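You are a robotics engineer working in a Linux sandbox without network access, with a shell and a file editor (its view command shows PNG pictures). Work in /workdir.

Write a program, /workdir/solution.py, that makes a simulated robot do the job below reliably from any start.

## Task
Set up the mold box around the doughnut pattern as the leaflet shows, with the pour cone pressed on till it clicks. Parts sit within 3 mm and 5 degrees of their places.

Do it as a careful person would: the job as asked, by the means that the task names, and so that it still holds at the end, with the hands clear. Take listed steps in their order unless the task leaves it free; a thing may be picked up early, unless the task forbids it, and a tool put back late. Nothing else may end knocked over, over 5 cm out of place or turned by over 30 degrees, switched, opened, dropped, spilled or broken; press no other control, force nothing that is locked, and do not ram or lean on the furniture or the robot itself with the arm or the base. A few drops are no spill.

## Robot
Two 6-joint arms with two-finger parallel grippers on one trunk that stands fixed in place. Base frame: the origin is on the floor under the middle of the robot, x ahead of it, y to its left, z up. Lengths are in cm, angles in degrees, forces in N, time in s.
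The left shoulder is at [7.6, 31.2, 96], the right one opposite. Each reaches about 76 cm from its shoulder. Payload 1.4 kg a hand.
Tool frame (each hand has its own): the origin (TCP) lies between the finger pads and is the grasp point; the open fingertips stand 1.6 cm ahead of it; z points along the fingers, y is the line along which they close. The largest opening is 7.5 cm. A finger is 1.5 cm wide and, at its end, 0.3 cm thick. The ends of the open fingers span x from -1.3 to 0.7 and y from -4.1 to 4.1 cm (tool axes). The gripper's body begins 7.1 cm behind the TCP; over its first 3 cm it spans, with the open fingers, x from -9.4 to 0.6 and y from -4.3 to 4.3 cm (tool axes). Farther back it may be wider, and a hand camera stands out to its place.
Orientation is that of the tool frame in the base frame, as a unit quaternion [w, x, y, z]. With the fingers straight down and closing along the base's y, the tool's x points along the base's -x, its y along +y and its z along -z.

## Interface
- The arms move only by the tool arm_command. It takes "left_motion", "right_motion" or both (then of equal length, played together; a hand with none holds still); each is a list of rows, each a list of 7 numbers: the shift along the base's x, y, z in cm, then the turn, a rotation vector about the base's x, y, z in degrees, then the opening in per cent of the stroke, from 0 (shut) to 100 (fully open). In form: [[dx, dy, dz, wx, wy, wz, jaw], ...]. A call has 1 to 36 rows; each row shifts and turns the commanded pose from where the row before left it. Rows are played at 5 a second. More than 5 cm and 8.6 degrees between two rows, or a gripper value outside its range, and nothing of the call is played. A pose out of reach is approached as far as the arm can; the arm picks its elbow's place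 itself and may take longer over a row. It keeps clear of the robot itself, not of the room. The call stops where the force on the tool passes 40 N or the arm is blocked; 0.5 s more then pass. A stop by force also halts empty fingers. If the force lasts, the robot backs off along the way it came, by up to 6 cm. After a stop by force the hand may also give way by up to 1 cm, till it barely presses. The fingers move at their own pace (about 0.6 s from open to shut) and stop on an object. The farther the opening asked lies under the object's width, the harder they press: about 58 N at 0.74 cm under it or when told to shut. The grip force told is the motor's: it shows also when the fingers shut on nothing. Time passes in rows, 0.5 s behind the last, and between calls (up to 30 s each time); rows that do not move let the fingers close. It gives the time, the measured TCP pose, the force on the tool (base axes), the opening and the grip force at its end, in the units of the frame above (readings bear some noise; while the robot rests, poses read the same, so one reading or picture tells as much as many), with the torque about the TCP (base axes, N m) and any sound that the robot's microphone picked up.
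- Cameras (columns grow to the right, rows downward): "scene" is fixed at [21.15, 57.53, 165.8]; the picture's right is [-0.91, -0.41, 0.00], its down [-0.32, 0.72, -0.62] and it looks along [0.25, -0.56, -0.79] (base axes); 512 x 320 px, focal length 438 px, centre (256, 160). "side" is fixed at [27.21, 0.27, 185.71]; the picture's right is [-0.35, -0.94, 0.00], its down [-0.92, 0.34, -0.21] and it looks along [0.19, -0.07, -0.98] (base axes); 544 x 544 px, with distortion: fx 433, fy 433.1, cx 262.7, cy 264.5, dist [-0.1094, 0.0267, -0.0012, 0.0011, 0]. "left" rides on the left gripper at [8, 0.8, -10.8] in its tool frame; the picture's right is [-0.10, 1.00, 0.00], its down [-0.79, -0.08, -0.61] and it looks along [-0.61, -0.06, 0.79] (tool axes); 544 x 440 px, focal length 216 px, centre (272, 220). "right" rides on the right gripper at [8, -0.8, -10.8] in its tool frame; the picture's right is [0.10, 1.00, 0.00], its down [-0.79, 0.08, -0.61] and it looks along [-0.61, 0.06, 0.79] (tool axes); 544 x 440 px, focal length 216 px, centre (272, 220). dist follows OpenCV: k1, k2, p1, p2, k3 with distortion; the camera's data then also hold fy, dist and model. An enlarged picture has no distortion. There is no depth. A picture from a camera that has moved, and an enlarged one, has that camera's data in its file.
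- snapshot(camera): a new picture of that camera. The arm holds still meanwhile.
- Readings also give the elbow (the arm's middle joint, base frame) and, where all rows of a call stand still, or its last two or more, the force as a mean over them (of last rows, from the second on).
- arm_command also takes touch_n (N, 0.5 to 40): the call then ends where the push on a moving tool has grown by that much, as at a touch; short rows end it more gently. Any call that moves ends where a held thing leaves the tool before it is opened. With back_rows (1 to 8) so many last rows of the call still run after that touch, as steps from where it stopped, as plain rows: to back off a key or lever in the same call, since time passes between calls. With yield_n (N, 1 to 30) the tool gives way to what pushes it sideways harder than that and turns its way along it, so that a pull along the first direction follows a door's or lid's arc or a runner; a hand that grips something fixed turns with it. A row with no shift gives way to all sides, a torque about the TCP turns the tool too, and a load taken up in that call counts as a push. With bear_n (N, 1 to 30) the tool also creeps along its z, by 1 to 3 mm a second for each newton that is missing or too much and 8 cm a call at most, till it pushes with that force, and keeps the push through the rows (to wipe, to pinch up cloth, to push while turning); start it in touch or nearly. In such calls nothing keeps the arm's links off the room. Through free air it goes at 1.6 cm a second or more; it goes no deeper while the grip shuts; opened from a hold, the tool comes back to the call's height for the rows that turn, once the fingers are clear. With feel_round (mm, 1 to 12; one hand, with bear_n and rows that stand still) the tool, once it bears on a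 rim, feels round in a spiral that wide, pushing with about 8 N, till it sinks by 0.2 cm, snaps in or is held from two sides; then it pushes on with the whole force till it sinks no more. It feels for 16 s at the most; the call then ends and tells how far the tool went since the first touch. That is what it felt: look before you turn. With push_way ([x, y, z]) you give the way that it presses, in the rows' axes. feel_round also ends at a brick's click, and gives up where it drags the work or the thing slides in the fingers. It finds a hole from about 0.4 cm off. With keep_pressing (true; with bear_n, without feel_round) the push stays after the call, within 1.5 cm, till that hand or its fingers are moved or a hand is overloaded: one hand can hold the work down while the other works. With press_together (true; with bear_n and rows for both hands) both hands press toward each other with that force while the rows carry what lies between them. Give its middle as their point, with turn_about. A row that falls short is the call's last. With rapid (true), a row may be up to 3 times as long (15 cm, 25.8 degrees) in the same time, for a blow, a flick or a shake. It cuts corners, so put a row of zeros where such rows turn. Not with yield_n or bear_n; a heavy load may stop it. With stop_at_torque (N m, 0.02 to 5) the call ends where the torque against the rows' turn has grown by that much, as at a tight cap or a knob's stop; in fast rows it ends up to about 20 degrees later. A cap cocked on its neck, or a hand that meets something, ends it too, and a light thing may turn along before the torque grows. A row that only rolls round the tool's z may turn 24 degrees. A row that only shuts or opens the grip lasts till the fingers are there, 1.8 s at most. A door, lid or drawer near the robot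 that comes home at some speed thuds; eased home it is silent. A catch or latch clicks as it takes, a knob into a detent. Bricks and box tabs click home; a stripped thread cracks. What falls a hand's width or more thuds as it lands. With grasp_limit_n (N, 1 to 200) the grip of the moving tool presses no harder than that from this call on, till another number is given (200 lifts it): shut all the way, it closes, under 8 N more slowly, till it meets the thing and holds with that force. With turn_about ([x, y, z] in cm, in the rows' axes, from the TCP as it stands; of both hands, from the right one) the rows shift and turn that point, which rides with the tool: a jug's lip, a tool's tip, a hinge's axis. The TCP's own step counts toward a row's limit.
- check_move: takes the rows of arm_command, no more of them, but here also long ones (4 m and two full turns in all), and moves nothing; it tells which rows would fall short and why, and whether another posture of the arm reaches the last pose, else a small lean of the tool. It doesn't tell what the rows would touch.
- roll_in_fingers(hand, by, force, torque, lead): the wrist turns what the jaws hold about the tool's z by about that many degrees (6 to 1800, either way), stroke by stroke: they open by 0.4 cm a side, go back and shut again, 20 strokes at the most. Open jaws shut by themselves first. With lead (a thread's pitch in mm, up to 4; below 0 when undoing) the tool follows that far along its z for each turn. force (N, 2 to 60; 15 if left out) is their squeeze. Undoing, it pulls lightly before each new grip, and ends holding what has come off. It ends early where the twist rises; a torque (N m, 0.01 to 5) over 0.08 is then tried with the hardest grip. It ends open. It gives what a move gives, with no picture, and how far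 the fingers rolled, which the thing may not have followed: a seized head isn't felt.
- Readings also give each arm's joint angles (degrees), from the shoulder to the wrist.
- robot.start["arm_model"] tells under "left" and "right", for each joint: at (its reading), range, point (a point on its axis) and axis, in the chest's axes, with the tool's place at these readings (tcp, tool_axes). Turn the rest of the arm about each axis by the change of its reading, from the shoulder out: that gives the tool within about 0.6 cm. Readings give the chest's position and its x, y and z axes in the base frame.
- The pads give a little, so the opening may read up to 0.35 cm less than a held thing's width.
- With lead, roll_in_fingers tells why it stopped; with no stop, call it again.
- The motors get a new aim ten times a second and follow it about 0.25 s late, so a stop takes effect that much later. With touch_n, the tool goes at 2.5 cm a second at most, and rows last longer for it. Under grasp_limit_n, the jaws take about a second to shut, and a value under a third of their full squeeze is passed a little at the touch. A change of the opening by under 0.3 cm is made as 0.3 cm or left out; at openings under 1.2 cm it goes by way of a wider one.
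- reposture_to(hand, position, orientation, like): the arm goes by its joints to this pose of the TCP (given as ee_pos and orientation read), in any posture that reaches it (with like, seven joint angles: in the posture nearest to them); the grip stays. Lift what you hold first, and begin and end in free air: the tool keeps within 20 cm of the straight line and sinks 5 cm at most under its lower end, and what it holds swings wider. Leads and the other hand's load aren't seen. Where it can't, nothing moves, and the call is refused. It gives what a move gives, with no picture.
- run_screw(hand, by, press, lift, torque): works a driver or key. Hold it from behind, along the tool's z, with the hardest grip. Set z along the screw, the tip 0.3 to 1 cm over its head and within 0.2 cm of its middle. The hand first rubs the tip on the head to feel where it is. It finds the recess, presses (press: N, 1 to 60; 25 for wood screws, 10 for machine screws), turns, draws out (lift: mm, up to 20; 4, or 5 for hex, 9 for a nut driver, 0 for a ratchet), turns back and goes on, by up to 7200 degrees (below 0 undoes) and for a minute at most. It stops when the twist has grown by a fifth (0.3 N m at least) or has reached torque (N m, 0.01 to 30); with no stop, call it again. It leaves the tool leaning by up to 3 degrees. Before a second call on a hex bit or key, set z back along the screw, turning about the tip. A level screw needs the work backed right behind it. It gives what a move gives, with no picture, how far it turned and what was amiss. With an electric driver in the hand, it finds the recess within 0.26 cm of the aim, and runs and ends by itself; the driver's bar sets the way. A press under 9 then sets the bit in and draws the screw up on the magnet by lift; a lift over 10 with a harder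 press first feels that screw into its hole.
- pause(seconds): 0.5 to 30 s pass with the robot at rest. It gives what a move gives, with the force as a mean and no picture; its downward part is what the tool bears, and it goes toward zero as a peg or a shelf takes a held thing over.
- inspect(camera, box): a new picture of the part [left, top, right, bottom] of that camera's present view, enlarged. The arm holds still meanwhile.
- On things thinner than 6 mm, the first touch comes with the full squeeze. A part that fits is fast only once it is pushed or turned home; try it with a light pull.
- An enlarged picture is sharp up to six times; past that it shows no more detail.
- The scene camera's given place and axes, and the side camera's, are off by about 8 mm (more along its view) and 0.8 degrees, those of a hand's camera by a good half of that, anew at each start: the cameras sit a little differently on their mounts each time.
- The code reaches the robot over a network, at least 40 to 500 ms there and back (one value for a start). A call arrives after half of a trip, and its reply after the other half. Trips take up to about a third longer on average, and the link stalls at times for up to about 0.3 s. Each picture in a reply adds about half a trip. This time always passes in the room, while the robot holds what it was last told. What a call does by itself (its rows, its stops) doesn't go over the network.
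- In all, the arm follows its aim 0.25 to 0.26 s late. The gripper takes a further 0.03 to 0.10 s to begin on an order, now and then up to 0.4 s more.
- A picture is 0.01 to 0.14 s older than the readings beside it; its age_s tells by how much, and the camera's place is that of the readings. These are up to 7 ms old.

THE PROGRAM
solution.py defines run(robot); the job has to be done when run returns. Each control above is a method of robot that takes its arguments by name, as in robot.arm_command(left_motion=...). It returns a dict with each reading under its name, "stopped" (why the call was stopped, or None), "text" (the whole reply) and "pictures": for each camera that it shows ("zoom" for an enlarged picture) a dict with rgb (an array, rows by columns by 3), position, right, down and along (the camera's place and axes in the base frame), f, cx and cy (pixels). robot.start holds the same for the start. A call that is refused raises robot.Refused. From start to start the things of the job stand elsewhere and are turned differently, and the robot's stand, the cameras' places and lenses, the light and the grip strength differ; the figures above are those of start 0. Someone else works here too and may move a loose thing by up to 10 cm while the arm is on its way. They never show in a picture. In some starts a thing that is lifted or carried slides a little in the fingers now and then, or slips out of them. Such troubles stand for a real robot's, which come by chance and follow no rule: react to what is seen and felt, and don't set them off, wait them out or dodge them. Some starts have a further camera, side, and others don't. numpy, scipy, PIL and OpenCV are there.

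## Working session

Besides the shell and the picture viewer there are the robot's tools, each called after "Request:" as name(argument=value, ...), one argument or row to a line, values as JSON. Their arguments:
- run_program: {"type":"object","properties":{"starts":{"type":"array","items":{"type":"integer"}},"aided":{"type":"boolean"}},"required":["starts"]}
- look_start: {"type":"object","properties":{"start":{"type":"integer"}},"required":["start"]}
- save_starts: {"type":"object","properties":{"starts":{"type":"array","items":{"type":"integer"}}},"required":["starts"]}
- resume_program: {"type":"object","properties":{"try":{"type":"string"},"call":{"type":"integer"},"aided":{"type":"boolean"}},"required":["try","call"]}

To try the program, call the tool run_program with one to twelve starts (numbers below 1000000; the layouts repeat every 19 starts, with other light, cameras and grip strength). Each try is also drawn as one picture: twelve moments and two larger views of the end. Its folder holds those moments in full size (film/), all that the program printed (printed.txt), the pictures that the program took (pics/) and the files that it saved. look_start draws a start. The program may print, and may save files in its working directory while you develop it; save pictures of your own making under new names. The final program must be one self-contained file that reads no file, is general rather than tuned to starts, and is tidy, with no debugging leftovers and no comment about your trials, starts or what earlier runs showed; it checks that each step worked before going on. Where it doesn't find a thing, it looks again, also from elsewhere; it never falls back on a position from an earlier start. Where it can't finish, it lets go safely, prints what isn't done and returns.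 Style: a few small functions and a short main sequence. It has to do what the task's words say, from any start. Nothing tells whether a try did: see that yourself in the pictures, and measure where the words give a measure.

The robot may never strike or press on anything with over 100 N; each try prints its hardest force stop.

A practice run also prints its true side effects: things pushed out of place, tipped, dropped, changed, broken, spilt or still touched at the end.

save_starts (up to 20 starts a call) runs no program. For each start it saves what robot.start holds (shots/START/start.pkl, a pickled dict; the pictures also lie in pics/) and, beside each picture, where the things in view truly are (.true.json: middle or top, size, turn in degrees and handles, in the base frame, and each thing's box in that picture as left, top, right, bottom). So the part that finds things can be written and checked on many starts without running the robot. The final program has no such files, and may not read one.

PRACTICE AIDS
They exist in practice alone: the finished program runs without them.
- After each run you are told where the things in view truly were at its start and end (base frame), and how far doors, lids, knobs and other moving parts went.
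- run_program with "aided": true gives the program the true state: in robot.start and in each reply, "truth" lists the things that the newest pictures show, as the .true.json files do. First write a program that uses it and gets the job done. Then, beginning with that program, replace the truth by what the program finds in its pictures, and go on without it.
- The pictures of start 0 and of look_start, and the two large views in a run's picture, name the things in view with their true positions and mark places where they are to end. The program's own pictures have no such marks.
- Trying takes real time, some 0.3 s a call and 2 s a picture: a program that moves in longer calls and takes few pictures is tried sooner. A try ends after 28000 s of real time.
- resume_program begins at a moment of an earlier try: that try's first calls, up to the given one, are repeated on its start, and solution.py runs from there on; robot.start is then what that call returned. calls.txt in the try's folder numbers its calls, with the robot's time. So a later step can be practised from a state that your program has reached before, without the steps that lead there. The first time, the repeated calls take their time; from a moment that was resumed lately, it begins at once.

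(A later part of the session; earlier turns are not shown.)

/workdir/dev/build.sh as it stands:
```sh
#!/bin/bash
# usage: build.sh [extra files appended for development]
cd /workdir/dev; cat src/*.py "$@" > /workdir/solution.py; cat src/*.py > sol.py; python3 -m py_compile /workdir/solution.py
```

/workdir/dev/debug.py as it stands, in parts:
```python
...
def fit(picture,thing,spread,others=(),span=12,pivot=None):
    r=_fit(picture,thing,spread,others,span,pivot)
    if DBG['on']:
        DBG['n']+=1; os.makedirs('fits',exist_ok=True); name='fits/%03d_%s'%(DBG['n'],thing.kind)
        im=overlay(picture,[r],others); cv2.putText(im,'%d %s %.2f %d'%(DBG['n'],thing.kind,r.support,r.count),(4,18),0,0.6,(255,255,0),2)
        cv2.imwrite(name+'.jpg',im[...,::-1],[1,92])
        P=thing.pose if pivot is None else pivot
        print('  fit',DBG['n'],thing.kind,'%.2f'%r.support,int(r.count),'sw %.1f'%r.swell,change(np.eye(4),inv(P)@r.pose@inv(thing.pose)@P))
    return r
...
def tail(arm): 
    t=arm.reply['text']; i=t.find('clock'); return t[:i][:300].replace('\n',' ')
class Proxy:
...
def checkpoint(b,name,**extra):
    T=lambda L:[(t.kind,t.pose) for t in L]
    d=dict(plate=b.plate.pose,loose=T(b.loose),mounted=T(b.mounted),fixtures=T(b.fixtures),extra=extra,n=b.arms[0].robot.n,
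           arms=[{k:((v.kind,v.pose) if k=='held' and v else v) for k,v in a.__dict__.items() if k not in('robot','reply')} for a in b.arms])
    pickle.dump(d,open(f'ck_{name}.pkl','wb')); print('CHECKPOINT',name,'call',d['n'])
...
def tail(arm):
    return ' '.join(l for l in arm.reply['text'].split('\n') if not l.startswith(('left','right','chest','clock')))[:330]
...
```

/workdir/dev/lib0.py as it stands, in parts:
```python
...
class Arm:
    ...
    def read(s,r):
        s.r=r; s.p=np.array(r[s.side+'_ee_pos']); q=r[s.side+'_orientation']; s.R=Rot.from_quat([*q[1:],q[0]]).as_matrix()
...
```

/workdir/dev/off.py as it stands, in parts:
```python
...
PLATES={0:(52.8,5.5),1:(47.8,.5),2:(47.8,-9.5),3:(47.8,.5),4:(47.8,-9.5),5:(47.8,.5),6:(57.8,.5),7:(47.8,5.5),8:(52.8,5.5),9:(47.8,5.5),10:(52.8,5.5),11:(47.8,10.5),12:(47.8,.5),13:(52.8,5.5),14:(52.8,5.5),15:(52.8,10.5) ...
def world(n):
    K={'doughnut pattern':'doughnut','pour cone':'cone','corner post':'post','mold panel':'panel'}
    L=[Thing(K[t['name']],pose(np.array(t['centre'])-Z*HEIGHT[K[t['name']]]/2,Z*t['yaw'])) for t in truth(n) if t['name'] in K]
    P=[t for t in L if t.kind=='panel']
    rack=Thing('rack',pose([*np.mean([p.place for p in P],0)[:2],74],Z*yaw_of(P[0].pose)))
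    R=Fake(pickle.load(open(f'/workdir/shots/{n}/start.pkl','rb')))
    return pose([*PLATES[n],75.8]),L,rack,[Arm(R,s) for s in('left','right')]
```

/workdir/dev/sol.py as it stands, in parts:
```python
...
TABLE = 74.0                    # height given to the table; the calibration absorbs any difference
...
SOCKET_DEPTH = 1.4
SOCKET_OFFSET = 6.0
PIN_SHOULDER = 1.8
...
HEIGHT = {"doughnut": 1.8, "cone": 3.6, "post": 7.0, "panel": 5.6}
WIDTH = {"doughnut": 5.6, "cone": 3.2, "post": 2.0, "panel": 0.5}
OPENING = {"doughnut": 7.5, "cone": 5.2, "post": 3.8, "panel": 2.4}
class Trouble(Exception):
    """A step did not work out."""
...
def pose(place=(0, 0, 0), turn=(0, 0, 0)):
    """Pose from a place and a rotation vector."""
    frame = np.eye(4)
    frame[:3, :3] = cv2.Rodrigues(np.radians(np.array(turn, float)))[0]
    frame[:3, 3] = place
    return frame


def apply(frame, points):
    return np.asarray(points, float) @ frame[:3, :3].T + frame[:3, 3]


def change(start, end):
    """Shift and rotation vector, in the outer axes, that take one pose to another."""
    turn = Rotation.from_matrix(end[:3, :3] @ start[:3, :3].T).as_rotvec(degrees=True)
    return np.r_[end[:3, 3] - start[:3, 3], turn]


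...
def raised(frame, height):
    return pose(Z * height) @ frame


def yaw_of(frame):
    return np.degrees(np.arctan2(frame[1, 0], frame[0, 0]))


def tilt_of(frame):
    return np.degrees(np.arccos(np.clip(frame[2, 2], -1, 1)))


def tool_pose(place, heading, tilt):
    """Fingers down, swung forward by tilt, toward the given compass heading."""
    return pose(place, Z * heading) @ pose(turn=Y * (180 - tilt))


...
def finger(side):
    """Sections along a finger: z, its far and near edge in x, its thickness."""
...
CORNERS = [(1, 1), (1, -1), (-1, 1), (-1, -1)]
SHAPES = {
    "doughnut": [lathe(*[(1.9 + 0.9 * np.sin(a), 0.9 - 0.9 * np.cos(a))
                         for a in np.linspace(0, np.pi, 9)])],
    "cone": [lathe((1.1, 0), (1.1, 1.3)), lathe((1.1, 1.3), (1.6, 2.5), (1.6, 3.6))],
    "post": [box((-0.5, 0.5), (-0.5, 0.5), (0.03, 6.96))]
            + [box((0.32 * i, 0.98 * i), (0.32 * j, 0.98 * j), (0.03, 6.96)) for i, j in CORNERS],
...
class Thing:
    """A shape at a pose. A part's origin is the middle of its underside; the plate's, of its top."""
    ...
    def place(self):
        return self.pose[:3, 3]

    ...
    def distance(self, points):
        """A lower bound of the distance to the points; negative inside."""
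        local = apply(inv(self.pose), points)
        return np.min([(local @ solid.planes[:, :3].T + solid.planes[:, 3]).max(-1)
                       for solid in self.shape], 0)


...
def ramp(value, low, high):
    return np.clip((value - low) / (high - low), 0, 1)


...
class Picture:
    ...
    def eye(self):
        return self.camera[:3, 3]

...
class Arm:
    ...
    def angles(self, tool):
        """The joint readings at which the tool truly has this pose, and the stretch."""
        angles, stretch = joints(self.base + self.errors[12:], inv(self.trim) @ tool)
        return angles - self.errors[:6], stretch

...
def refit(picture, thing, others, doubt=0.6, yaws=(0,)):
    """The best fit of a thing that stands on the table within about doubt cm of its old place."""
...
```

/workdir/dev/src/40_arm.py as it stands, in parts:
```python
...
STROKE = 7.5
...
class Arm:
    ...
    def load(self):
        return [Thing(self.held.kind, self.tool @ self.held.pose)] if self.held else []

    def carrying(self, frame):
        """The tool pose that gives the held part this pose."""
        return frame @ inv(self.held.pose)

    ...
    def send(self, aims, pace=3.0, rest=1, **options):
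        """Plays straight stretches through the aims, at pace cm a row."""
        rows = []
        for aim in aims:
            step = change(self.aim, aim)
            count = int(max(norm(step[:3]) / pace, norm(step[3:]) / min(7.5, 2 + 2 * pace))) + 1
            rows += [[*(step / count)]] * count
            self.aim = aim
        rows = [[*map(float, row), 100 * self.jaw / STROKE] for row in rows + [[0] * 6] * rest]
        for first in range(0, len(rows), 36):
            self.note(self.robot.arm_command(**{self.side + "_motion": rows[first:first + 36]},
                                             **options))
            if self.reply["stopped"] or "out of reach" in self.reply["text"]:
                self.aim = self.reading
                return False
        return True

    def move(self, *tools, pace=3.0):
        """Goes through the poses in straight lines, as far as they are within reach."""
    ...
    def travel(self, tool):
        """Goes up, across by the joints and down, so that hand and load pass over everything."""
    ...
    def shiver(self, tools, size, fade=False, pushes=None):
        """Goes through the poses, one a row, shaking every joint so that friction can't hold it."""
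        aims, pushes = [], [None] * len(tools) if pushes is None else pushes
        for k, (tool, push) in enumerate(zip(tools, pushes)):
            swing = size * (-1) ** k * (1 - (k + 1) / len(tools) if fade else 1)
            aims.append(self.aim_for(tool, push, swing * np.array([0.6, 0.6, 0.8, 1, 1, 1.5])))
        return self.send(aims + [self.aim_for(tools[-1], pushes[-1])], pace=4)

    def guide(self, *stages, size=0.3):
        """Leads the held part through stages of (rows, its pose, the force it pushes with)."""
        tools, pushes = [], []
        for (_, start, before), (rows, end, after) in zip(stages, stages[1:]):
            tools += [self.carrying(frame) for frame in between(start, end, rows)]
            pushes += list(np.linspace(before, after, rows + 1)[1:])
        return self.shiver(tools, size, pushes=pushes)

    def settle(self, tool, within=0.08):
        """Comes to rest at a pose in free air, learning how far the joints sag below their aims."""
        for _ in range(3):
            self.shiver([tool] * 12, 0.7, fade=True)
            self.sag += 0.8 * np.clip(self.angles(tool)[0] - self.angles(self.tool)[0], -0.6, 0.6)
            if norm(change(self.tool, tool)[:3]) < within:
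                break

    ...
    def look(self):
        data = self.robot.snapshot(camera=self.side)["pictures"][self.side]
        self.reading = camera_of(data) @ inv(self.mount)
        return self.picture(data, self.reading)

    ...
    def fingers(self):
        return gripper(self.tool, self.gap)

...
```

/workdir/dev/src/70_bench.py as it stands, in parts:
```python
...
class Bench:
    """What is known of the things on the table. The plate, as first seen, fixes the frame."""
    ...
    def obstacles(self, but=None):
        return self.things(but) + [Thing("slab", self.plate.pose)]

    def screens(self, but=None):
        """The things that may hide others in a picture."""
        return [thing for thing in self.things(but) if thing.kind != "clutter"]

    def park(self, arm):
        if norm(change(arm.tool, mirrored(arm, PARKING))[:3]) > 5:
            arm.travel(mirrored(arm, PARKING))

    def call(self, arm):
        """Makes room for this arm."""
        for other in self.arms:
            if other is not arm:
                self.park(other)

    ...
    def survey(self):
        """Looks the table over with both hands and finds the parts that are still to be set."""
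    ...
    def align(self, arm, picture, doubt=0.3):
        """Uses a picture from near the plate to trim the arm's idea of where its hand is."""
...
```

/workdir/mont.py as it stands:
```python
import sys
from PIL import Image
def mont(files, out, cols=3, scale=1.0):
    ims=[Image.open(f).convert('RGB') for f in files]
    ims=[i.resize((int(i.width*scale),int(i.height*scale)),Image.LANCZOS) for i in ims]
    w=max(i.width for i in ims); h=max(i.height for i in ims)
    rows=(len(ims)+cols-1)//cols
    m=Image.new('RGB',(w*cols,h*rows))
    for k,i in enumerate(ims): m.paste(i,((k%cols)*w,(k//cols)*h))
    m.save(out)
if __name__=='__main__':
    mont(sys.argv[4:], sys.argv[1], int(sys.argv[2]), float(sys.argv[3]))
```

```bash
cd /workdir/dev; cat > src/60_planning.py <<'E'
# ---------------------------------------------------------------- ways into the seats

def seats(kind):
    """Where parts of a kind belong, in the plate's frame."""
    if kind == "post":
        return [pose([SOCKET_OFFSET * i, SOCKET_OFFSET * j, -SOCKET_DEPTH]) for i, j in CORNERS]
    if kind == "panel":
        return [pose(turn=Z * angle) @ pose(Y * SOCKET_OFFSET) for angle in (0, 90, 180, 270)]
    return [pose(Z * (PIN_SHOULDER if kind == "cone" else 0))]


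def corner_first(i, j):
    """Stages that dip one corner of a post into its socket, slide it home and right the post."""
    def leaning(lean, inset, depth):
        corner = np.array([i, j, 0])
        return pose(corner * (1.03 - inset) + Z * (SOCKET_DEPTH - depth),
                    np.cross(Z, corner) * lean) @ pose(-corner)

    down = 5 if i > 0 else 1.5
    return [(0, leaning(11, 0.35, -0.7), (0, 0, 0)),
            (6, leaning(11, 0.35, 0.4), (0, 0, -1.5)),
            (6, leaning(11, 0.3, 0.45), (0, 2.5 * j, -2)),
            (6, leaning(11, 0, 0.5), (2 * i, 2 * j, -down)),
            (12, leaning(0, 0, 0.6), (2 * i, 2 * j, -0.9 * down))]


def entries(kind):
    """Ways to start a part into its seat: (cost, stages of rows, pose in the seat's frame, push)."""
    if kind == "post":
        return [(0 if i > 0 else 4, corner_first(i, j)) for i, j in CORNERS]
    if kind == "panel":
        return [(0, [(0, pose(Z * 6.3), (0, 0, 0)), (8, pose(Z * 4.8), (0, 0, -1))])]
    return [(0, [(0, pose(Z * (3.2 if kind == "doughnut" else 1.4)), (0, 0, 0)),
                 (12, pose(Z * 0.4), (0, 0, 0))])]


# ---------------------------------------------------------------- planning grasps

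def surface(shape, spacing):
    """Points that cover a shape: its solids' corners, and points on the lines between them."""
    points = []
    for solid in shape:
        corners = solid.corners[::max(1, len(solid.corners) // 16)]
        for a, b in itertools.combinations(corners, 2):
            points += list(np.linspace(a, b, int(norm(a - b) / spacing) + 2))
    points = np.array(points)
    return points[np.unique(np.rint(points / spacing), axis=0, return_index=True)[1]]


FINGER_POINTS = np.vstack([surface(finger(1)[:2], 0.45), surface(finger(1)[2:], 0.9)])
BODY_POINTS = np.vstack([surface(SHAPES["palm"], 1.4), surface(SHAPES["camera"], 0.8)])


def hand_points(opening):
    left = FINGER_POINTS + Y * opening / 2
    return np.vstack([left, left * [1, -1, 1], BODY_POINTS])


def clearance(points, obstacles):
    points = points[points[:, 2] < max(points[:, 2].min() + 0.1, TABLE + 10)]
    gaps = [points[:, 2].min() - TABLE + 0.4, 2]
    for thing in obstacles:
        near = points[norm(points[:, :2] - thing.place[:2], axis=1) < thing.radius + 2]
        if len(near):
            gaps.append(thing.distance(near).min())
    return min(gaps)


def grips(kind):
    """Ways to hold a part: (cost, tool pose in the part's frame)."""
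    height, bite, best = {"doughnut": (1.0, 1.15, 20), "cone": (2.9, 0.6, 20),
                          "post": (5.2, 0.0, 50), "panel": (4.4, 0.0, 25)}[kind]
    return [(abs(tilt - best) / 30 + abs(along) / 4,
             tool_pose([along, 0, height], 0, tilt) @ pose(-Z * bite))
            for tilt in range(10, 75, 5)
            for along in ((-3.6, -2.4, -1.2, 0, 1.2) if kind == "panel" else (0,))]


def turned(kind, frame):
    """The poses of a part that can't be told apart from this one."""
    step = {"post": 90, "panel": 180}.get(kind, 15)
    return [frame @ pose(turn=Z * angle) for angle in range(0, 360, step)]


def strain(arm, tools, opening, obstacles):
    """How awkward it is for the arm to take all these poses; infinite if it can't."""
    outward = tools[0][:2, 3] - arm.base[:2]
    if tools[0][:2, 0] @ outward > 0.4 * norm(outward):
        return np.inf
    slack = min(arm.slack(tool) for tool in tools + [raised(tools[-1], 3)])
    if slack < 0.2:
        return np.inf
    room = min(clearance(apply(tool, hand_points(opening)), obstacles) for tool in tools)
    twist = np.abs(arm.angles(tools[0])[0][4:]).sum() / 200
    return twist + 1.5 * ramp(slack, 3, 0) ** 2 + 3 * ramp(room, 1.3, 0) ** 2 if room > 0.1 else np.inf


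def stances(arms, kind, frame, ways, opening, obstacles):
    """For each arm and grip, the best (cost, part's pose, stages) at a place."""
    table = []
    for arm, (cost, grip) in itertools.product(arms, grips(kind)):
        rated = [(cost / 2 + extra + strain(arm, [seat @ grip] + [seat @ stage[1] @ grip for stage in stages[:2]],
                                            opening, obstacles), seat, stages)
                 for seat in turned(kind, frame) for extra, stages in ways]
        table.append(min(rated, key=lambda stance: stance[0]))
    return table


def best_transfer(arms, kind, takings, settings):
    """The cheapest (cost, arm, grip, start pose, goal pose, stages) from two tables of stances."""
    plans = [(taking[0] + setting[0], arm, grip, taking[1], *setting[1:])
             for (arm, (_, grip)), taking, setting
             in zip(itertools.product(arms, grips(kind)), takings, settings)]
    return min(plans, key=lambda plan: plan[0])
E
./build.sh; sed -i 's/75.8\]),L,rack/76.2]),L,rack/' off.py
cat > t11.py <<'E'
from off import *
import sys
from multiprocessing import Pool
def show(p): 
    if p[0]>99: return 'NONE'
    c,a,g,s,e,st=p; return f"{a.side[0]}{c:.1f} t{180-tilt_of(g):.0f} a{g[0,3]:.0f} h{yaw_of(s):.0f}>{yaw_of(e):.0f}"+(' N' if st[-1][2][0]<0 else '')
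def go(n):
    t0=time.time()
    plate,L,rack,arms=world(n); base=[Thing('slab',plate),Thing('pin',plate),rack]; txt=f'{n} {PLATES[n]}'
    for k in ('doughnut','cone','post','panel'):
        free=sorted([plate@s for s in seats(k)],key=lambda s:-round(s[0,3])); out=[]
        while free and any(x.kind==k for x in L):
            P=[x for x in L if x.kind==k]
            A=[stances(arms,k,t.pose,[(0,[])],OPENING[k],base+[x for x in L if x is not t]) for t in P]
            B=[stances(arms,k,g,entries(k),WIDTH[k]+1,base+L) for g in free]
            M=[[best_transfer(arms,k,a,b) for a in A] for b in B]
            order=min(itertools.permutations(range(len(P))),key=lambda o:sum(min(20,M[i][j][0]) for i,j in enumerate(o)))
            p=M[0][order[0]]; out.append(show(p)+('' if p[0]<99 else '(%.1f/%.1f)'%(min(a[0] for a in A[order[0]]),min(a[0] for a in B[0])))); L.remove(P[order[0]]); base.append(Thing(k,free.pop(0)))
        txt+=('\n     ' if k[0]=='p' else ' | ')+' | '.join(out)
    return txt+f' {time.time()-t0:.0f}s'
if __name__=='__main__':
    for t in Pool(4).map(go,range(19)): print(t)
E
nproc; time OMP_NUM_THREADS=1 python3 t11.py
```

```text
2
0 (52.8, 5.5) | r2.9 t30 a-1 h11>30 | l0.4 t25 a-0 h-71>-30
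     l0.3 t50 a0 h-23>0 | r0.4 t50 a0 h31>0 | NONE(inf/0.2) | r0.4 t50 a0 h11>0
     l5.4 t60 a1 h-23>-90 | l0.6 t25 a0 h-23>0 | l1.0 t35 a0 h-23>-0 | l0.6 t25 a0 h-23>-90 15s
1 (47.8, 0.5) | r2.1 t15 a-0 h22>30 | r0.1 t20 a-0 h-9>30
     r0.4 t50 a0 h19>0 | r0.3 t50 a0 h45>0 | l0.5 t50 a0 h-86>0 | r0.4 t50 a0 h8>0
     l2.2 t40 a0 h6>-90 | l0.5 t25 a0 h6>0 | l0.7 t30 a0 h6>-0 | l0.5 t25 a0 h6>-90 17s
2 (47.8, -9.5) | r2.0 t10 a-0 h-0>30 | r0.5 t30 a-0 h-21>30
     l0.5 t50 a0 h-78>0 | r0.2 t50 a0 h-3>0 | r0.6 t50 a0 h-33>0 | r0.4 t50 a0 h4>0
     NONE(0.4/0.8) | l0.8 t30 a0 h-30>0 | l2.6 t60 a1 h-30>-0 | l0.5 t30 a0 h-30>-90 15s
3 (47.8, 0.5) | r2.1 t15 a-0 h-8>30 | r0.0 t20 a-0 h1>30
     r0.6 t50 a0 h-1>0 | r0.5 t50 a0 h-25>0 | l0.5 t50 a0 h-34>0 | r0.7 t50 a0 h47>0
     l2.2 t40 a0 h12>-90 | l0.6 t25 a0 h12>0 | l0.7 t30 a0 h12>-0 | l0.5 t25 a0 h12>-90 17s
4 (47.8, -9.5) | r2.0 t10 a-0 h-1>30 | r0.1 t20 a-0 h16>30
     l0.4 t50 a0 h-65>0 | r0.7 t45 a0 h20>0 | r0.8 t35 a0 h14>0 | r0.4 t50 a0 h-30>0
     r2.6 t50 a0 h-15>90 | l0.7 t30 a0 h-15>0 | l2.0 t60 a1 h-15>-0 | l0.5 t30 a0 h-15>-90 15s
5 (47.8, 0.5) | r2.1 t15 a-0 h27>30 | r0.4 t20 a-0 h77>30
     l0.3 t50 a0 h-45>0 | r0.6 t50 a0 h44>0 | l0.8 t60 a0 h-38>0 | r1.3 t40 a0 h61>0
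     l2.1 t40 a0 h-14>-90 | l0.5 t25 a0 h-14>0 | l0.8 t30 a0 h-14>-0 | l0.4 t25 a0 h-14>-90 17s
6 (57.8, 0.5) | l3.0 t30 a-1 h-48>-30 | l0.5 t35 a-0 h-48>-30
     NONE(inf/0.4) | r1.0 t50 a0 h4>0 | r0.4 t50 a0 h17>0 | r0.6 t50 a0 h-23>0
     NONE(0.6/inf) | l1.2 t35 a0 h33>0 | r1.2 t50 a0 h33>-0 | l1.3 t40 a0 h33>-90 14s
7 (47.8, 5.5) | r2.3 t20 a-0 h21>45 | r0.2 t25 a-0 h11>45
     l0.4 t50 a0 h-37>0 | r1.0 t50 a0 h50>0 | l0.6 t50 a0 h-95>0 | r0.4 t50 a0 h12>0
     l1.7 t35 a0 h27>-90 | l0.7 t25 a0 h27>0 | l0.5 t25 a0 h27>-0 | l0.7 t25 a0 h27>-90 17s
8 (52.8, 5.5) | r2.9 t30 a-1 h6>30 | l0.0 t20 a-0 h-50>-30
     l0.7 t50 a0 h34>0 | r0.4 t50 a0 h27>0 | l0.5 t50 a0 h-90>0 | r0.6 t50 a0 h55>0
     l3.8 t60 a1 h-22>-90 | l0.4 t25 a0 h-22>0 | l1.0 t35 a0 h-22>-0 | l0.5 t25 a0 h-22>-90 15s
9 (47.8, 5.5) | r2.3 t20 a-0 h21>45 | l0.0 t20 a-0 h-53>-30
     l0.5 t50 a0 h-22>0 | r0.6 t50 a0 h-23>0 | r0.4 t50 a0 h23>90 | r0.5 t50 a0 h26>0
     l1.5 t35 a0 h3>-90 | l0.4 t25 a0 h3>0 | l0.6 t25 a0 h3>-0 | l0.5 t25 a0 h3>-90 18s
10 (52.8, 5.5) | r2.8 t30 a-1 h3>30 | r0.6 t35 a-0 h11>30
     l0.5 t50 a0 h-10>0 | r0.3 t50 a0 h14>0 | r0.4 t50 a0 h17>0 | r3.7 t65 a0 h36>0
     l3.8 t60 a1 h-11>-90 | l0.5 t25 a0 h-11>0 | l0.9 t35 a0 h-11>-0 | l0.5 t25 a0 h-11>-90 15s
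11 (47.8, 10.5) | l2.0 t10 a-0 h-55>-30 | l0.1 t20 a-0 h-29>-30
     l0.7 t50 a0 h-26>0 | r0.5 t50 a0 h22>0 | l0.7 t50 a0 h-71>0 | l0.4 t50 a0 h-37>0
     l1.3 t30 a0 h-25>-90 | l0.6 t25 a0 h-25>0 | l0.7 t25 a0 h-25>-0 | l0.6 t25 a0 h-25>-90 16s
12 (47.8, 0.5) | r2.1 t20 a-0 h11>30 | l0.0 t20 a-0 h-54>-30
     l0.5 t45 a0 h-42>0 | l0.5 t50 a0 h-41>0 | l0.4 t50 a0 h-36>0 | r0.7 t50 a0 h46>0
     l2.2 t40 a0 h-27>-90 | l0.3 t25 a0 h-27>0 | l0.8 t30 a0 h-27>-0 | l0.4 t25 a0 h-27>-90 17s
13 (52.8, 5.5) | r2.9 t30 a-1 h6>30 | l0.4 t30 a-0 h-47>-30
     l3.2 t60 a0 h-46>-90 | r0.5 t50 a0 h-24>0 | r0.5 t50 a0 h6>0 | r0.5 t50 a0 h42>0
     l4.1 t60 a1 h16>-90 | l0.6 t25 a0 h16>0 | l0.7 t35 a0 h16>-0 | l0.6 t25 a0 h16>-90 15s
14 (52.8, 5.5) | l2.1 t20 a-0 h-46>-30 | r0.9 t30 a-0 h-27>30
     l0.3 t50 a0 h-18>0 | r0.6 t50 a0 h27>0 | l0.6 t50 a0 h1>0 | r0.7 t50 a0 h52>0
     l3.9 t60 a1 h-6>-90 | l0.2 t25 a0 h-6>0 | l0.9 t35 a0 h-6>-0 | l0.4 t25 a0 h-6>-90 15s
15 (52.8, 10.5) | r3.4 t40 a-1 h13>45 | r1.0 t45 a-0 h11>45
     l0.5 t50 a0 h-83>0 | l0.6 t50 a0 h-83>0 | l0.2 t50 a0 h-50>0 | NONE(inf/0.3)
     l4.3 t60 a1 h-36>-90 | l0.7 t25 a0 h-36>0 | l0.8 t25 a0 h-36>-0 | l0.7 t25 a0 h-36>-90 15s
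16 (47.8, 0.5) | l2.1 t15 a-0 h-25>-30 | r0.5 t20 a-0 h-61>30
     l0.5 t50 a0 h-82>0 | r0.7 t50 a0 h45>0 | l0.7 t55 a0 h-50>0 | r0.5 t50 a0 h31>0
     l2.3 t40 a0 h11>-90 | l0.7 t25 a0 h11>0 | l0.7 t30 a0 h11>-0 | l0.5 t25 a0 h11>-90 9s
17 (52.8, 5.5) | r2.9 t30 a-1 h8>30 | r0.6 t35 a-0 h23>30
     l0.4 t50 a0 h-22>0 | l0.3 t50 a0 h-52>0 | l1.2 t35 a0 h-52>0 | r4.5 t65 a0 h67>0
     l4.7 t60 a1 h29>-90 | l0.7 t25 a0 h29>0 | l0.8 t35 a0 h29>-0 | l0.7 t25 a0 h29>-90 7s
18 (57.8, -9.5) | r2.5 t25 a-0 h8>15 | r0.3 t25 a-0 h-10>15
     NONE(inf/0.7) | r0.3 t50 a0 h8>0 | r0.3 t50 a0 h22>0 | r0.4 t50 a0 h-33>0
     NONE(0.4/inf) | l1.3 t50 a0 h6>0 | r1.9 t50 a0 h6>-0 | r1.4 t40 a0 h6>90 7s
real	1m17.952s
user	2m25.593s
sys	0m0.154s
```

```bash
cd /workdir/dev; python3 - <<'E'
p='src/40_arm.py'; s=open(p).read()
s=s.replace('''            if self.reply["stopped"] or "out of reach" in self.reply["text"]:
                self.aim = self.reading
                return False
        return True
''','''            halted = self.reply["stopped"] or "out of reach" in self.reply["text"]
            if halted:
                self.aim = self.reading
            if self.held and self.gap < 0.4 * WIDTH[self.held.kind]:
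                kind, self.held = self.held.kind, None
                raise Trouble("the %s slipped out of the fingers" % kind)
            if halted:
                return False
        return True
''')
open(p,'w').write(s)
p='src/70_bench.py'; s=open(p).read()
s=s.replace('''    def park(self, arm):''','''    def free_seats(self, kind):
        """The seats of a kind that are still empty, farthest first."""
        free = [self.plate.pose @ seat for seat in seats(kind) if not any(
            part.kind == kind and norm(part.place - seat[:3, 3]) < 1 for part in self.mounted)]
        return sorted(free, key=lambda seat: -seat[0, 3])

    def park(self, arm):''')
open(p,'w').write(s)
E
cat > src/80_handling.py <<'E'
# ---------------------------------------------------------------- taking parts

SQUEEZE = {"doughnut": 5, "cone": 200, "post": 200, "panel": 200}


def choose(bench, kind):
    """The part for the farthest free seat, picked so that the rest can be set too, and its plan."""
    parts = [part for part in bench.loose if part.kind == kind]
    if not parts:
        raise Trouble("no %s was found" % kind)
    takings = [stances(bench.arms, kind, part.pose, [(0, [])], OPENING[kind], bench.obstacles(part))
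               for part in parts]
    settings = [stances(bench.arms, kind, seat, entries(kind), WIDTH[kind] + 1, bench.obstacles())
                for seat in bench.free_seats(kind)]
    plans = [[best_transfer(bench.arms, kind, taking, setting) for taking in takings]
             for setting in settings]
    order = min(itertools.permutations(range(len(parts))),
                key=lambda order: sum(min(20, row[k][0]) for row, k in zip(plans, order)))
    return parts[order[0]], plans[0][order[0]]


def examine(bench, arm, part):
    """Measures a waiting part from where the hand is now; False if it isn't at its old place."""
    picture = arm.look()
    bench.align(arm, picture)
    zoom = arm.zoom(picture, part.corners(), 30)
    seen = refit(zoom, part, bench.screens(part), 0.4)
    if seen.support < 0.4:
        return False
    part.pose = pose([*seen.place[:2], part.place[2]], Z * yaw_of(seen.pose))
    arm.trim = raised(arm.trim, part.place[2] - seen.place[2])
    return True


def take(bench, arm, part, grip):
    """Picks a part up."""
    kind = part.kind
    rise = HEIGHT[kind] - apply(grip, 1.6 * Z)[2] + 2.5
    arm.trim, arm.jaw = np.eye(4), OPENING[kind]
    bench.call(arm)
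    arm.travel(raised(part.pose @ grip, rise))
    if not examine(bench, arm, part):
        raise Trouble("the %s is not where it was" % kind)
    arm.settle(raised(part.pose @ grip, rise - 1), 0.2)
    arm.move(part.pose @ grip, pace=1.0)
    arm.shiver([part.pose @ grip] * 8, 0.5, fade=True)
    held = Thing(kind, inv(arm.tool) @ part.pose)
    held.pose[1, 3] = 0
    arm.grip(0, SQUEEZE[kind])
    if abs(arm.gap - WIDTH[kind] + 0.15) > 0.35:
        raise Trouble("the grasp missed the %s" % kind)
    bench.loose.remove(part)
    arm.held = held
    arm.move(raised(arm.tool, 2.5), pace=0.8)


def see_held(arm, picture):
    """Measures how the part lies in the fingers."""
    guess = arm.load[0]
    seen = fit(arm.zoom(picture, guess.corners(), 20), guess, [0.2, 0.06, 0.2, 0.5, 2.5, 0.5],
               picture.hand, span=20, pivot=arm.tool)
    if seen.support < 0.4:
        return False
    arm.held.pose = inv(arm.tool) @ seen.pose
    return True


# ---------------------------------------------------------------- setting parts

def height_over(arm, seat):
    return arm.load[0].place[2] - seat[2, 3]


def take_aim(bench, arm, frame):
    """Holds the part at a pose near the plate, and measures the plate and the part from there."""
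    arm.move(arm.carrying(frame))
    arm.settle(arm.carrying(frame), 0.15)
    picture = arm.look()
    bench.align(arm, picture, 0.12)
    see_held(arm, picture)


def enter(arm, seat, stages):
    """Leads the held part through the stages; gives the last one in the base frame."""
    stages = [(rows, seat @ frame, seat[:3, :3] @ push) for rows, frame, push in stages]
    arm.move(arm.carrying(stages[0][1]))
    arm.settle(arm.carrying(stages[0][1]))
    arm.guide(*stages, size=0.4)
    return stages[-1]


def click_home(arm, seat):
    """Presses the cone down, harder each time, till it clicks."""
    for force in (10, 15, 20, 26, 32, 38):
        arm.guide((0, seat, -Z * (force - 6)), (4, seat, -Z * force), size=0.2)
        if "snap" in arm.reply["text"] or "click" in arm.reply["text"]:
            return True
    return False


def let_go(arm):
    """Eases off, opens the fingers and lifts the hand clear."""
    arm.shiver([arm.tool] * 5, 0.3, fade=True)
    kind, arm.held = arm.held.kind, None
    arm.grip(min(STROKE, WIDTH[kind] + 1.4))
    arm.move(raised(arm.tool, 4), pace=1.0)


def set_in(bench, arm, seat, stages):
    """Brings the held part into its seat and lets go of it."""
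    kind = arm.held.kind
    above = raised(seat, stages[0][1][2, 3] + 1.5)
    arm.travel(raised(arm.carrying(above), 2) @ pose(-3 * Z))
    bench.align(arm, arm.look())
    for _ in range(6):
        take_aim(bench, arm, above)
        last = enter(arm, seat, stages)
        if height_over(arm, seat) < last[1][2, 3] - seat[2, 3] + (0.1 if kind == "post" else 0.4):
            break
        arm.move(raised(arm.tool, 1), pace=0.5)
    else:
        raise Trouble("the %s did not go in" % kind)
    arm.guide(last, (8, raised(seat, 0.15 * (kind == "doughnut")), -Z * (0 if kind == "doughnut" else 4)))
    if kind == "cone" and not click_home(arm, seat):
        raise Trouble("the cone did not click")
    let_go(arm)
    bench.mounted.append(Thing(kind, inv(bench.plate.pose) @ seat))
E
cat > m2.py <<'E'
def showplan(p):
    if p[0]>99: return 'NONE'
    c,a,g,s,e,st=p; return f"{a.side[0]}{c:.1f} t{180-tilt_of(g):.0f} a{g[0,3]:.0f} h{yaw_of(s):.0f}>{yaw_of(e):.0f} {e[:2,3].round(0)}"
def off(goal,arm): return change(goal,arm.load[0].pose)
_enter=enter
def enter(arm,seat,stages):
    r=_enter(arm,seat,stages); print('  entered',off(seat,arm),arm.force,tail(arm)[:60]); return r
_let_go=let_go
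def let_go(arm): print('  letgo z %.2f'%arm.load[0].place[2],arm.force,tail(arm)[:60]); _let_go(arm)
def fetch(b,kind):
    for tries in range(3):
        part,plan=choose(b,kind); print(kind,showplan(plan))
        _,arm,grip,part.pose,seat,stages=plan
        try: take(b,arm,part,grip); return arm,seat,stages
        except Trouble as e:
            print(e); arm.grip(OPENING[kind]); b.survey()
E
cat > m1.py <<'E'
def run(robot):
    robot=Proxy(robot); b=Bench(robot); b.survey(); checkpoint(b,'survey')
    for kind in ('doughnut','cone','post','post','post','post'):
        set_in(b,*fetch(b,kind))
    checkpoint(b,'panels')
E
sed -i "s/        print('  fit',DBG\['n'\]/        if r.support<.7 or DBG.get('all'): print('  fit',DBG['n']/" debug.py
./build.sh debug.py m2.py m1.py
```

```text
(no output)
```

Request:
run_program(
  starts=[3,8],
)

```text
start 3: the program ran to its end; ended at 672 s after 238 calls; force stops 0; side effects: none; picture: runs/025_start3/film.png
truly, at the start (base frame, cm): doughnut pattern middle [40.2, -33.2, 74.9], turned 97.0 degrees; corner post middle [36.5, -12.5, 77.5], turned 146.0 degrees; corner post middle [50.8, -23.2, 77.5], turned 47.0 degrees; corner post middle [44.3, -13.5, 77.5], turned 179.0 degrees; corner post middle [50.4, -31.8, 77.5], turned -25.0 degrees; mold panel middle [51.7, 27.4, 77.3], turned 12.0 degrees; mold panel middle [52.4, 23.9, 77.3], turned 12.0 degrees; mold panel middle [53.2, 20.4, 77.3], turned 12.0 degrees; mold panel middle [53.9, 16.9, 77.3], turned 12.0 degrees; pour cone middle [56.8, -28.2, 75.8], turned -119.0 degrees; display sign middle [44.8, 56.2, 83.5], turned 180.0 degrees; sign rest middle [44.8, 56.5, 75.0], turned -90.0 degrees; letter a block middle [36.8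, -41.0, 75.6], turned -90.0 degrees; tube lid middle [35.8, 66.0, 74.7], turned 180.0 degrees; letter m block middle [45.3, -41.0, 75.6], turned -90.0 degrees; tube lid middle [44.6, 66.0, 74.7], turned 180.0 degrees
truly, at the end (base frame, cm): doughnut pattern middle [47.9, 0.6, 77.1], turned 138.0 degrees; corner post middle [53.8, 6.5, 78.3], turned 179.0 degrees; corner post middle [42.2, 6.9, 79.7], turned 91.0 degrees; corner post middle [53.8, -5.5, 78.3], turned 180.0 degrees; corner post middle [41.8, -5.5, 78.3], turned 0.0 degrees; mold panel middle [51.7, 27.4, 77.3], turned 12.0 degrees; mold panel middle [52.4, 23.9, 77.3], turned 12.0 degrees; mold panel middle [53.2, 20.4, 77.3], turned 12.0 degrees; mold panel middle [53.9, 16.9, 77.3], turned 12.0 degrees; pour cone middle [47.8, 0.5, 79.8], turned -79.0 degrees; mold base middle [47.8, 0.5, 76.5], turned -90.0 degrees; display sign middle [44.8, 56.2, 83.5], turned 180.0 degrees; slotted block middle [52.8, 22.1, 74.8], turned -78.0 degrees; leaflet middle [76.6, -8.6, 87.3], turned -104.0 degrees; sign rest middle [44.8, 56.5, 75.0], turned -90.0 degrees; letter m block middle [45.3, -41.0, 75.6], turned -90.0 degrees
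CHECKPOINT survey call 70
doughnut r2.1 t20 a-0 h0>41 [47. -1.]
  entered [-0.17 -0.16  0.56 -0.22  0.25  0.2 ] [ 0.1 -0.6  0.3] 
  letgo z 76.50 [3.2 3.  3.1] 
cone r0.1 t20 a-0 h0>41 [47. -1.]
  entered [ 0.3   0.04  0.92  0.42 -0.59 -0.12] [0.7 1.8 6.9] 
  entered [-0.02 -0.08  0.41 -0.33  0.37  0.02] [-3.6 -3.9 -0.1] 
  letgo z 77.66 [-0.2  1.  20.7] heard: snap
post l0.4 t50 a0 h-38>-4 [53.  4.]
  entered [0.02 0.21 0.57 0.01 0.48 0.88] [ 3.2 -2.  -0.8] 
  letgo z 74.68 [-0.7  0.2  2.5] 
post r0.5 t50 a0 h-7>-4 [52. -8.]
  entered [-0.2   0.17  0.21  0.04  0.47  0.49] [ 3.7  1.1 -0.5] 
  letgo z 74.75 [-3.6  0.  10.1] 
post l0.7 t60 a0 h-49>-4 [41.  5.]
  fit 23 plate 0.00 0 sw 0.0 [ 0.  0. -0.  0. -0. -0.]
  fit 27 post 0.53 161 sw -0.0 [-0.   -0.01  0.01 -0.03  0.3  -0.22]
  entered [-0.25  1.14  0.34  2.54  0.86  0.72] [-1.4  0.9  1.2] 
  letgo z 75.02 [-1.5  1.   7.1] 
post r0.6 t50 a0 h-29>-4 [40. -7.]
  fit 28 plate 0.00 0 sw 0.0 [ 0. -0.  0.  0.  0. -0.]
  entered [-0.16  0.08  0.31  0.03  0.83  0.29] [ 1.8  1.3 -2.2] 
  letgo z 74.83 [-3.3 -1.7 10.7] 
CHECKPOINT panels call 238

start 8: the program ran to its end; ended at 822 s after 310 calls; force stops 0; side effects: none; picture: runs/025_start8/film.png
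truly, at the start (base frame, cm): doughnut pattern middle [41.8, -28.7, 74.9], turned -129.0 degrees; corner post middle [52.7, 21.4, 77.5], turned -146.0 degrees; corner post middle [38.7, -14.9, 77.5], turned 0.0 degrees; corner post middle [61.1, -10.7, 77.5], turned 55.0 degrees; corner post middle [61.0, -22.4, 77.5], turned -153.0 degrees; mold panel middle [45.0, 29.5, 77.3], turned -22.0 degrees; mold panel middle [43.6, 26.1, 77.3], turned -22.0 degrees; mold panel middle [42.3, 22.8, 77.3], turned -22.0 degrees; mold panel middle [41.0, 19.4, 77.3], turned -22.0 degrees; pour cone middle [35.9, -8.5, 75.8], turned -140.0 degrees; letter a block middle [41.8, -36.0, 75.6], turned -90.0 degrees; display sign middle [49.8, 61.2, 83.5], turned 180.0 degrees; letter m block middle [50.3, -36.0, 75.6], turned -90.0 degrees; letter c block middle [41.8, -43.5, 75.6], turned -90.0 degrees; slotted block middle [43.0, 24.5, 74.8], turned -112.0 degrees; sign rest middle [49.8, 61.5, 75.0], turned -90.0 degrees
truly, at the end (base frame, cm): doughnut pattern middle [52.7, 5.5, 77.1], turned -105.0 degrees; corner post middle [58.8, 11.5, 78.3], turned 180.0 degrees; corner post middle [46.8, 11.5, 78.3], turned 90.0 degrees; corner post middle [60.2, -1.1, 77.2], turned 171.0 degrees; corner post middle [46.8, -0.5, 78.3], turned 180.0 degrees; mold panel middle [45.0, 29.5, 77.3], turned -22.0 degrees; mold panel middle [43.6, 26.1, 77.3], turned -22.0 degrees; mold panel middle [42.3, 22.8, 77.3], turned -22.0 degrees; mold panel middle [41.0, 19.4, 77.3], turned -22.0 degrees; pour cone middle [52.8, 5.5, 79.8], turned -113.0 degrees; mold base middle [52.8, 5.5, 76.5], turned -90.0 degrees; slotted block middle [43.0, 24.5, 74.8], turned -112.0 degrees; letter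 m block middle [50.3, -36.0, 75.6], turned -90.0 degrees; letter a block middle [41.8, -36.0, 75.6], turned -90.0 degrees; display sign middle [49.8, 61.2, 83.5], turned 180.0 degrees; leaflet middle [82.7, 14.5, 87.3], turned -74.0 degrees
CHECKPOINT survey call 80
doughnut r2.8 t30 a-1 h0>26 [54.  4.]
  entered [-0.03 -0.03  1.   -0.24 -0.1   0.41] [ 0.2 -0.5  6.6] 
  fit 7 doughnut 0.14 48 sw -0.2 [-0.17 -0.02 -0.04  0.03 -0.93 -0.  ]
  entered [-0.01 -0.11  0.91 -0.17  0.08  0.18] [1.2 2.  6.5] 
  fit 9 doughnut 0.16 52 sw -0.5 [-0.22 -0.01 -0.01  0.01  0.28  0.  ]
  entered [-0.1   0.12  0.91 -0.11  0.01  0.03] [-2.  -1.8  3.3] 
  fit 11 doughnut 0.13 45 sw -0.3 [-0.2  -0.   -0.06  0.01 -0.21 -0.  ]
  entered [-0.02  0.03  0.7  -0.18 -0.18 -0.  ] [4.2 3.3 6.6] 
  letgo z 76.77 [-3.5 -2.9  2.1] 
cone l0.1 t20 a-0 h-60>-34 [54.  4.]
  entered [-0.05 -0.04  0.58  0.12 -0.22 -0.04] [ 1.4 -1.5  0.5] 
  letgo z 77.59 [-3.5  0.6 17.2] heard: snap
post l0.8 t45 a0 h30>-4 [60. 10.]
  entered [-0.18  0.18  0.19 -0.16  0.58  0.73] [ 5.5 -2.6 -3. ] 
  letgo z 74.79 [-0.3  0.7  6.6] 
post r0.6 t50 a0 h52>-4 [59. -2.]
  fit 26 post 0.61 176 sw 0.2 [ 0.    0.01 -0.    0.23 -0.31  0.07]
  entered [ 0.98  0.05  1.88  0.87 -2.42 -0.96] [-4.   0.  10.5] 
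  fit 28 post 0.49 141 sw 1.0 [ 0.05  0.04 -0.07 -0.01  0.51  0.34]
  entered [ 1.11 -0.36  1.35  0.05 -1.95 -1.14] [-2.1 -0.2  5.5] 
  fit 30 post 0.43 124 sw 1.3 [ 0.05 -0.01 -0.06  0.29  0.37 -0.1 ]
  entered [ 1.   -0.19  1.37  0.31 -1.98 -0.92] [2.8 2.2 4.6] 
  fit 32 post 0.42 124 sw 1.1 [ 0.04  0.   -0.05  0.15  0.26  0.04]
  entered [ 0.94 -0.12  1.25  0.65 -2.07 -1.03] [ 1.  -0.1  2.9] 
  fit 34 post 0.51 159 sw 0.1 [ 0.23 -0.02  0.19  0.09 -0.98  0.05]
  entered [ 0.43 -1.06  0.89 -1.36 -0.67 -1.26] [0.7 0.6 5.6] 
  letgo z 75.39 [ 1.  -2.7  8.8] 
post l0.6 t50 a0 h-97>-4 [48. 11.]
  fit 35 plate 0.00 0 sw 0.0 [ 0.  0.  0. -0.  0. -0.]
  entered [-0.11  0.12  0.72 -0.27  0.33  0.29] [ 1.1 -2.5  2.3] 
  letgo z 74.84 [-2.1  1.4  6.4] 
post r0.5 t50 a0 h26>-4 [47. -1.]
  entered [-0.27  0.08  0.43 -0.06  1.24  0.33] [ 1.7  1.3 -1.1] 
  letgo z 74.99 [-2.6  0.5  9. ] 
CHECKPOINT panels call 310
```

```bash
cd /workdir; python3 mont.py pics/a.png 3 0.9 runs/025_start3/fits/0{23,24,26,27}_*.jpg runs/025_start8/fits/0{05,07}_*.jpg; python3 mont.py pics/b.png 3 0.9 runs/025_start8/fits/0{23,24,25,26,28,34}_*.jpg; ls runs/025_start3/fits | tail -12;  ls runs/025_start8/fits | head -36 | tr '\n' ' '
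```

```text
021_plate.jpg
022_post.jpg
023_plate.jpg
024_post.jpg
025_plate.jpg
026_plate.jpg
027_post.jpg
028_plate.jpg
029_post.jpg
030_plate.jpg
031_plate.jpg
032_post.jpg
001_plate.jpg 002_doughnut.jpg 003_plate.jpg 004_plate.jpg 005_doughnut.jpg 006_plate.jpg 007_doughnut.jpg 008_plate.jpg 009_doughnut.jpg 010_plate.jpg 011_doughnut.jpg 012_plate.jpg 013_cone.jpg 014_plate.jpg 015_plate.jpg 016_cone.jpg 017_plate.jpg 018_post.jpg 019_plate.jpg 020_plate.jpg 021_post.jpg 022_plate.jpg 023_post.jpg 024_plate.jpg 025_plate.jpg 026_post.jpg 027_plate.jpg 028_post.jpg 029_plate.jpg 030_post.jpg 031_plate.jpg 032_post.jpg 033_plate.jpg 034_post.jpg 035_plate.jpg 036_post.jpg 
```

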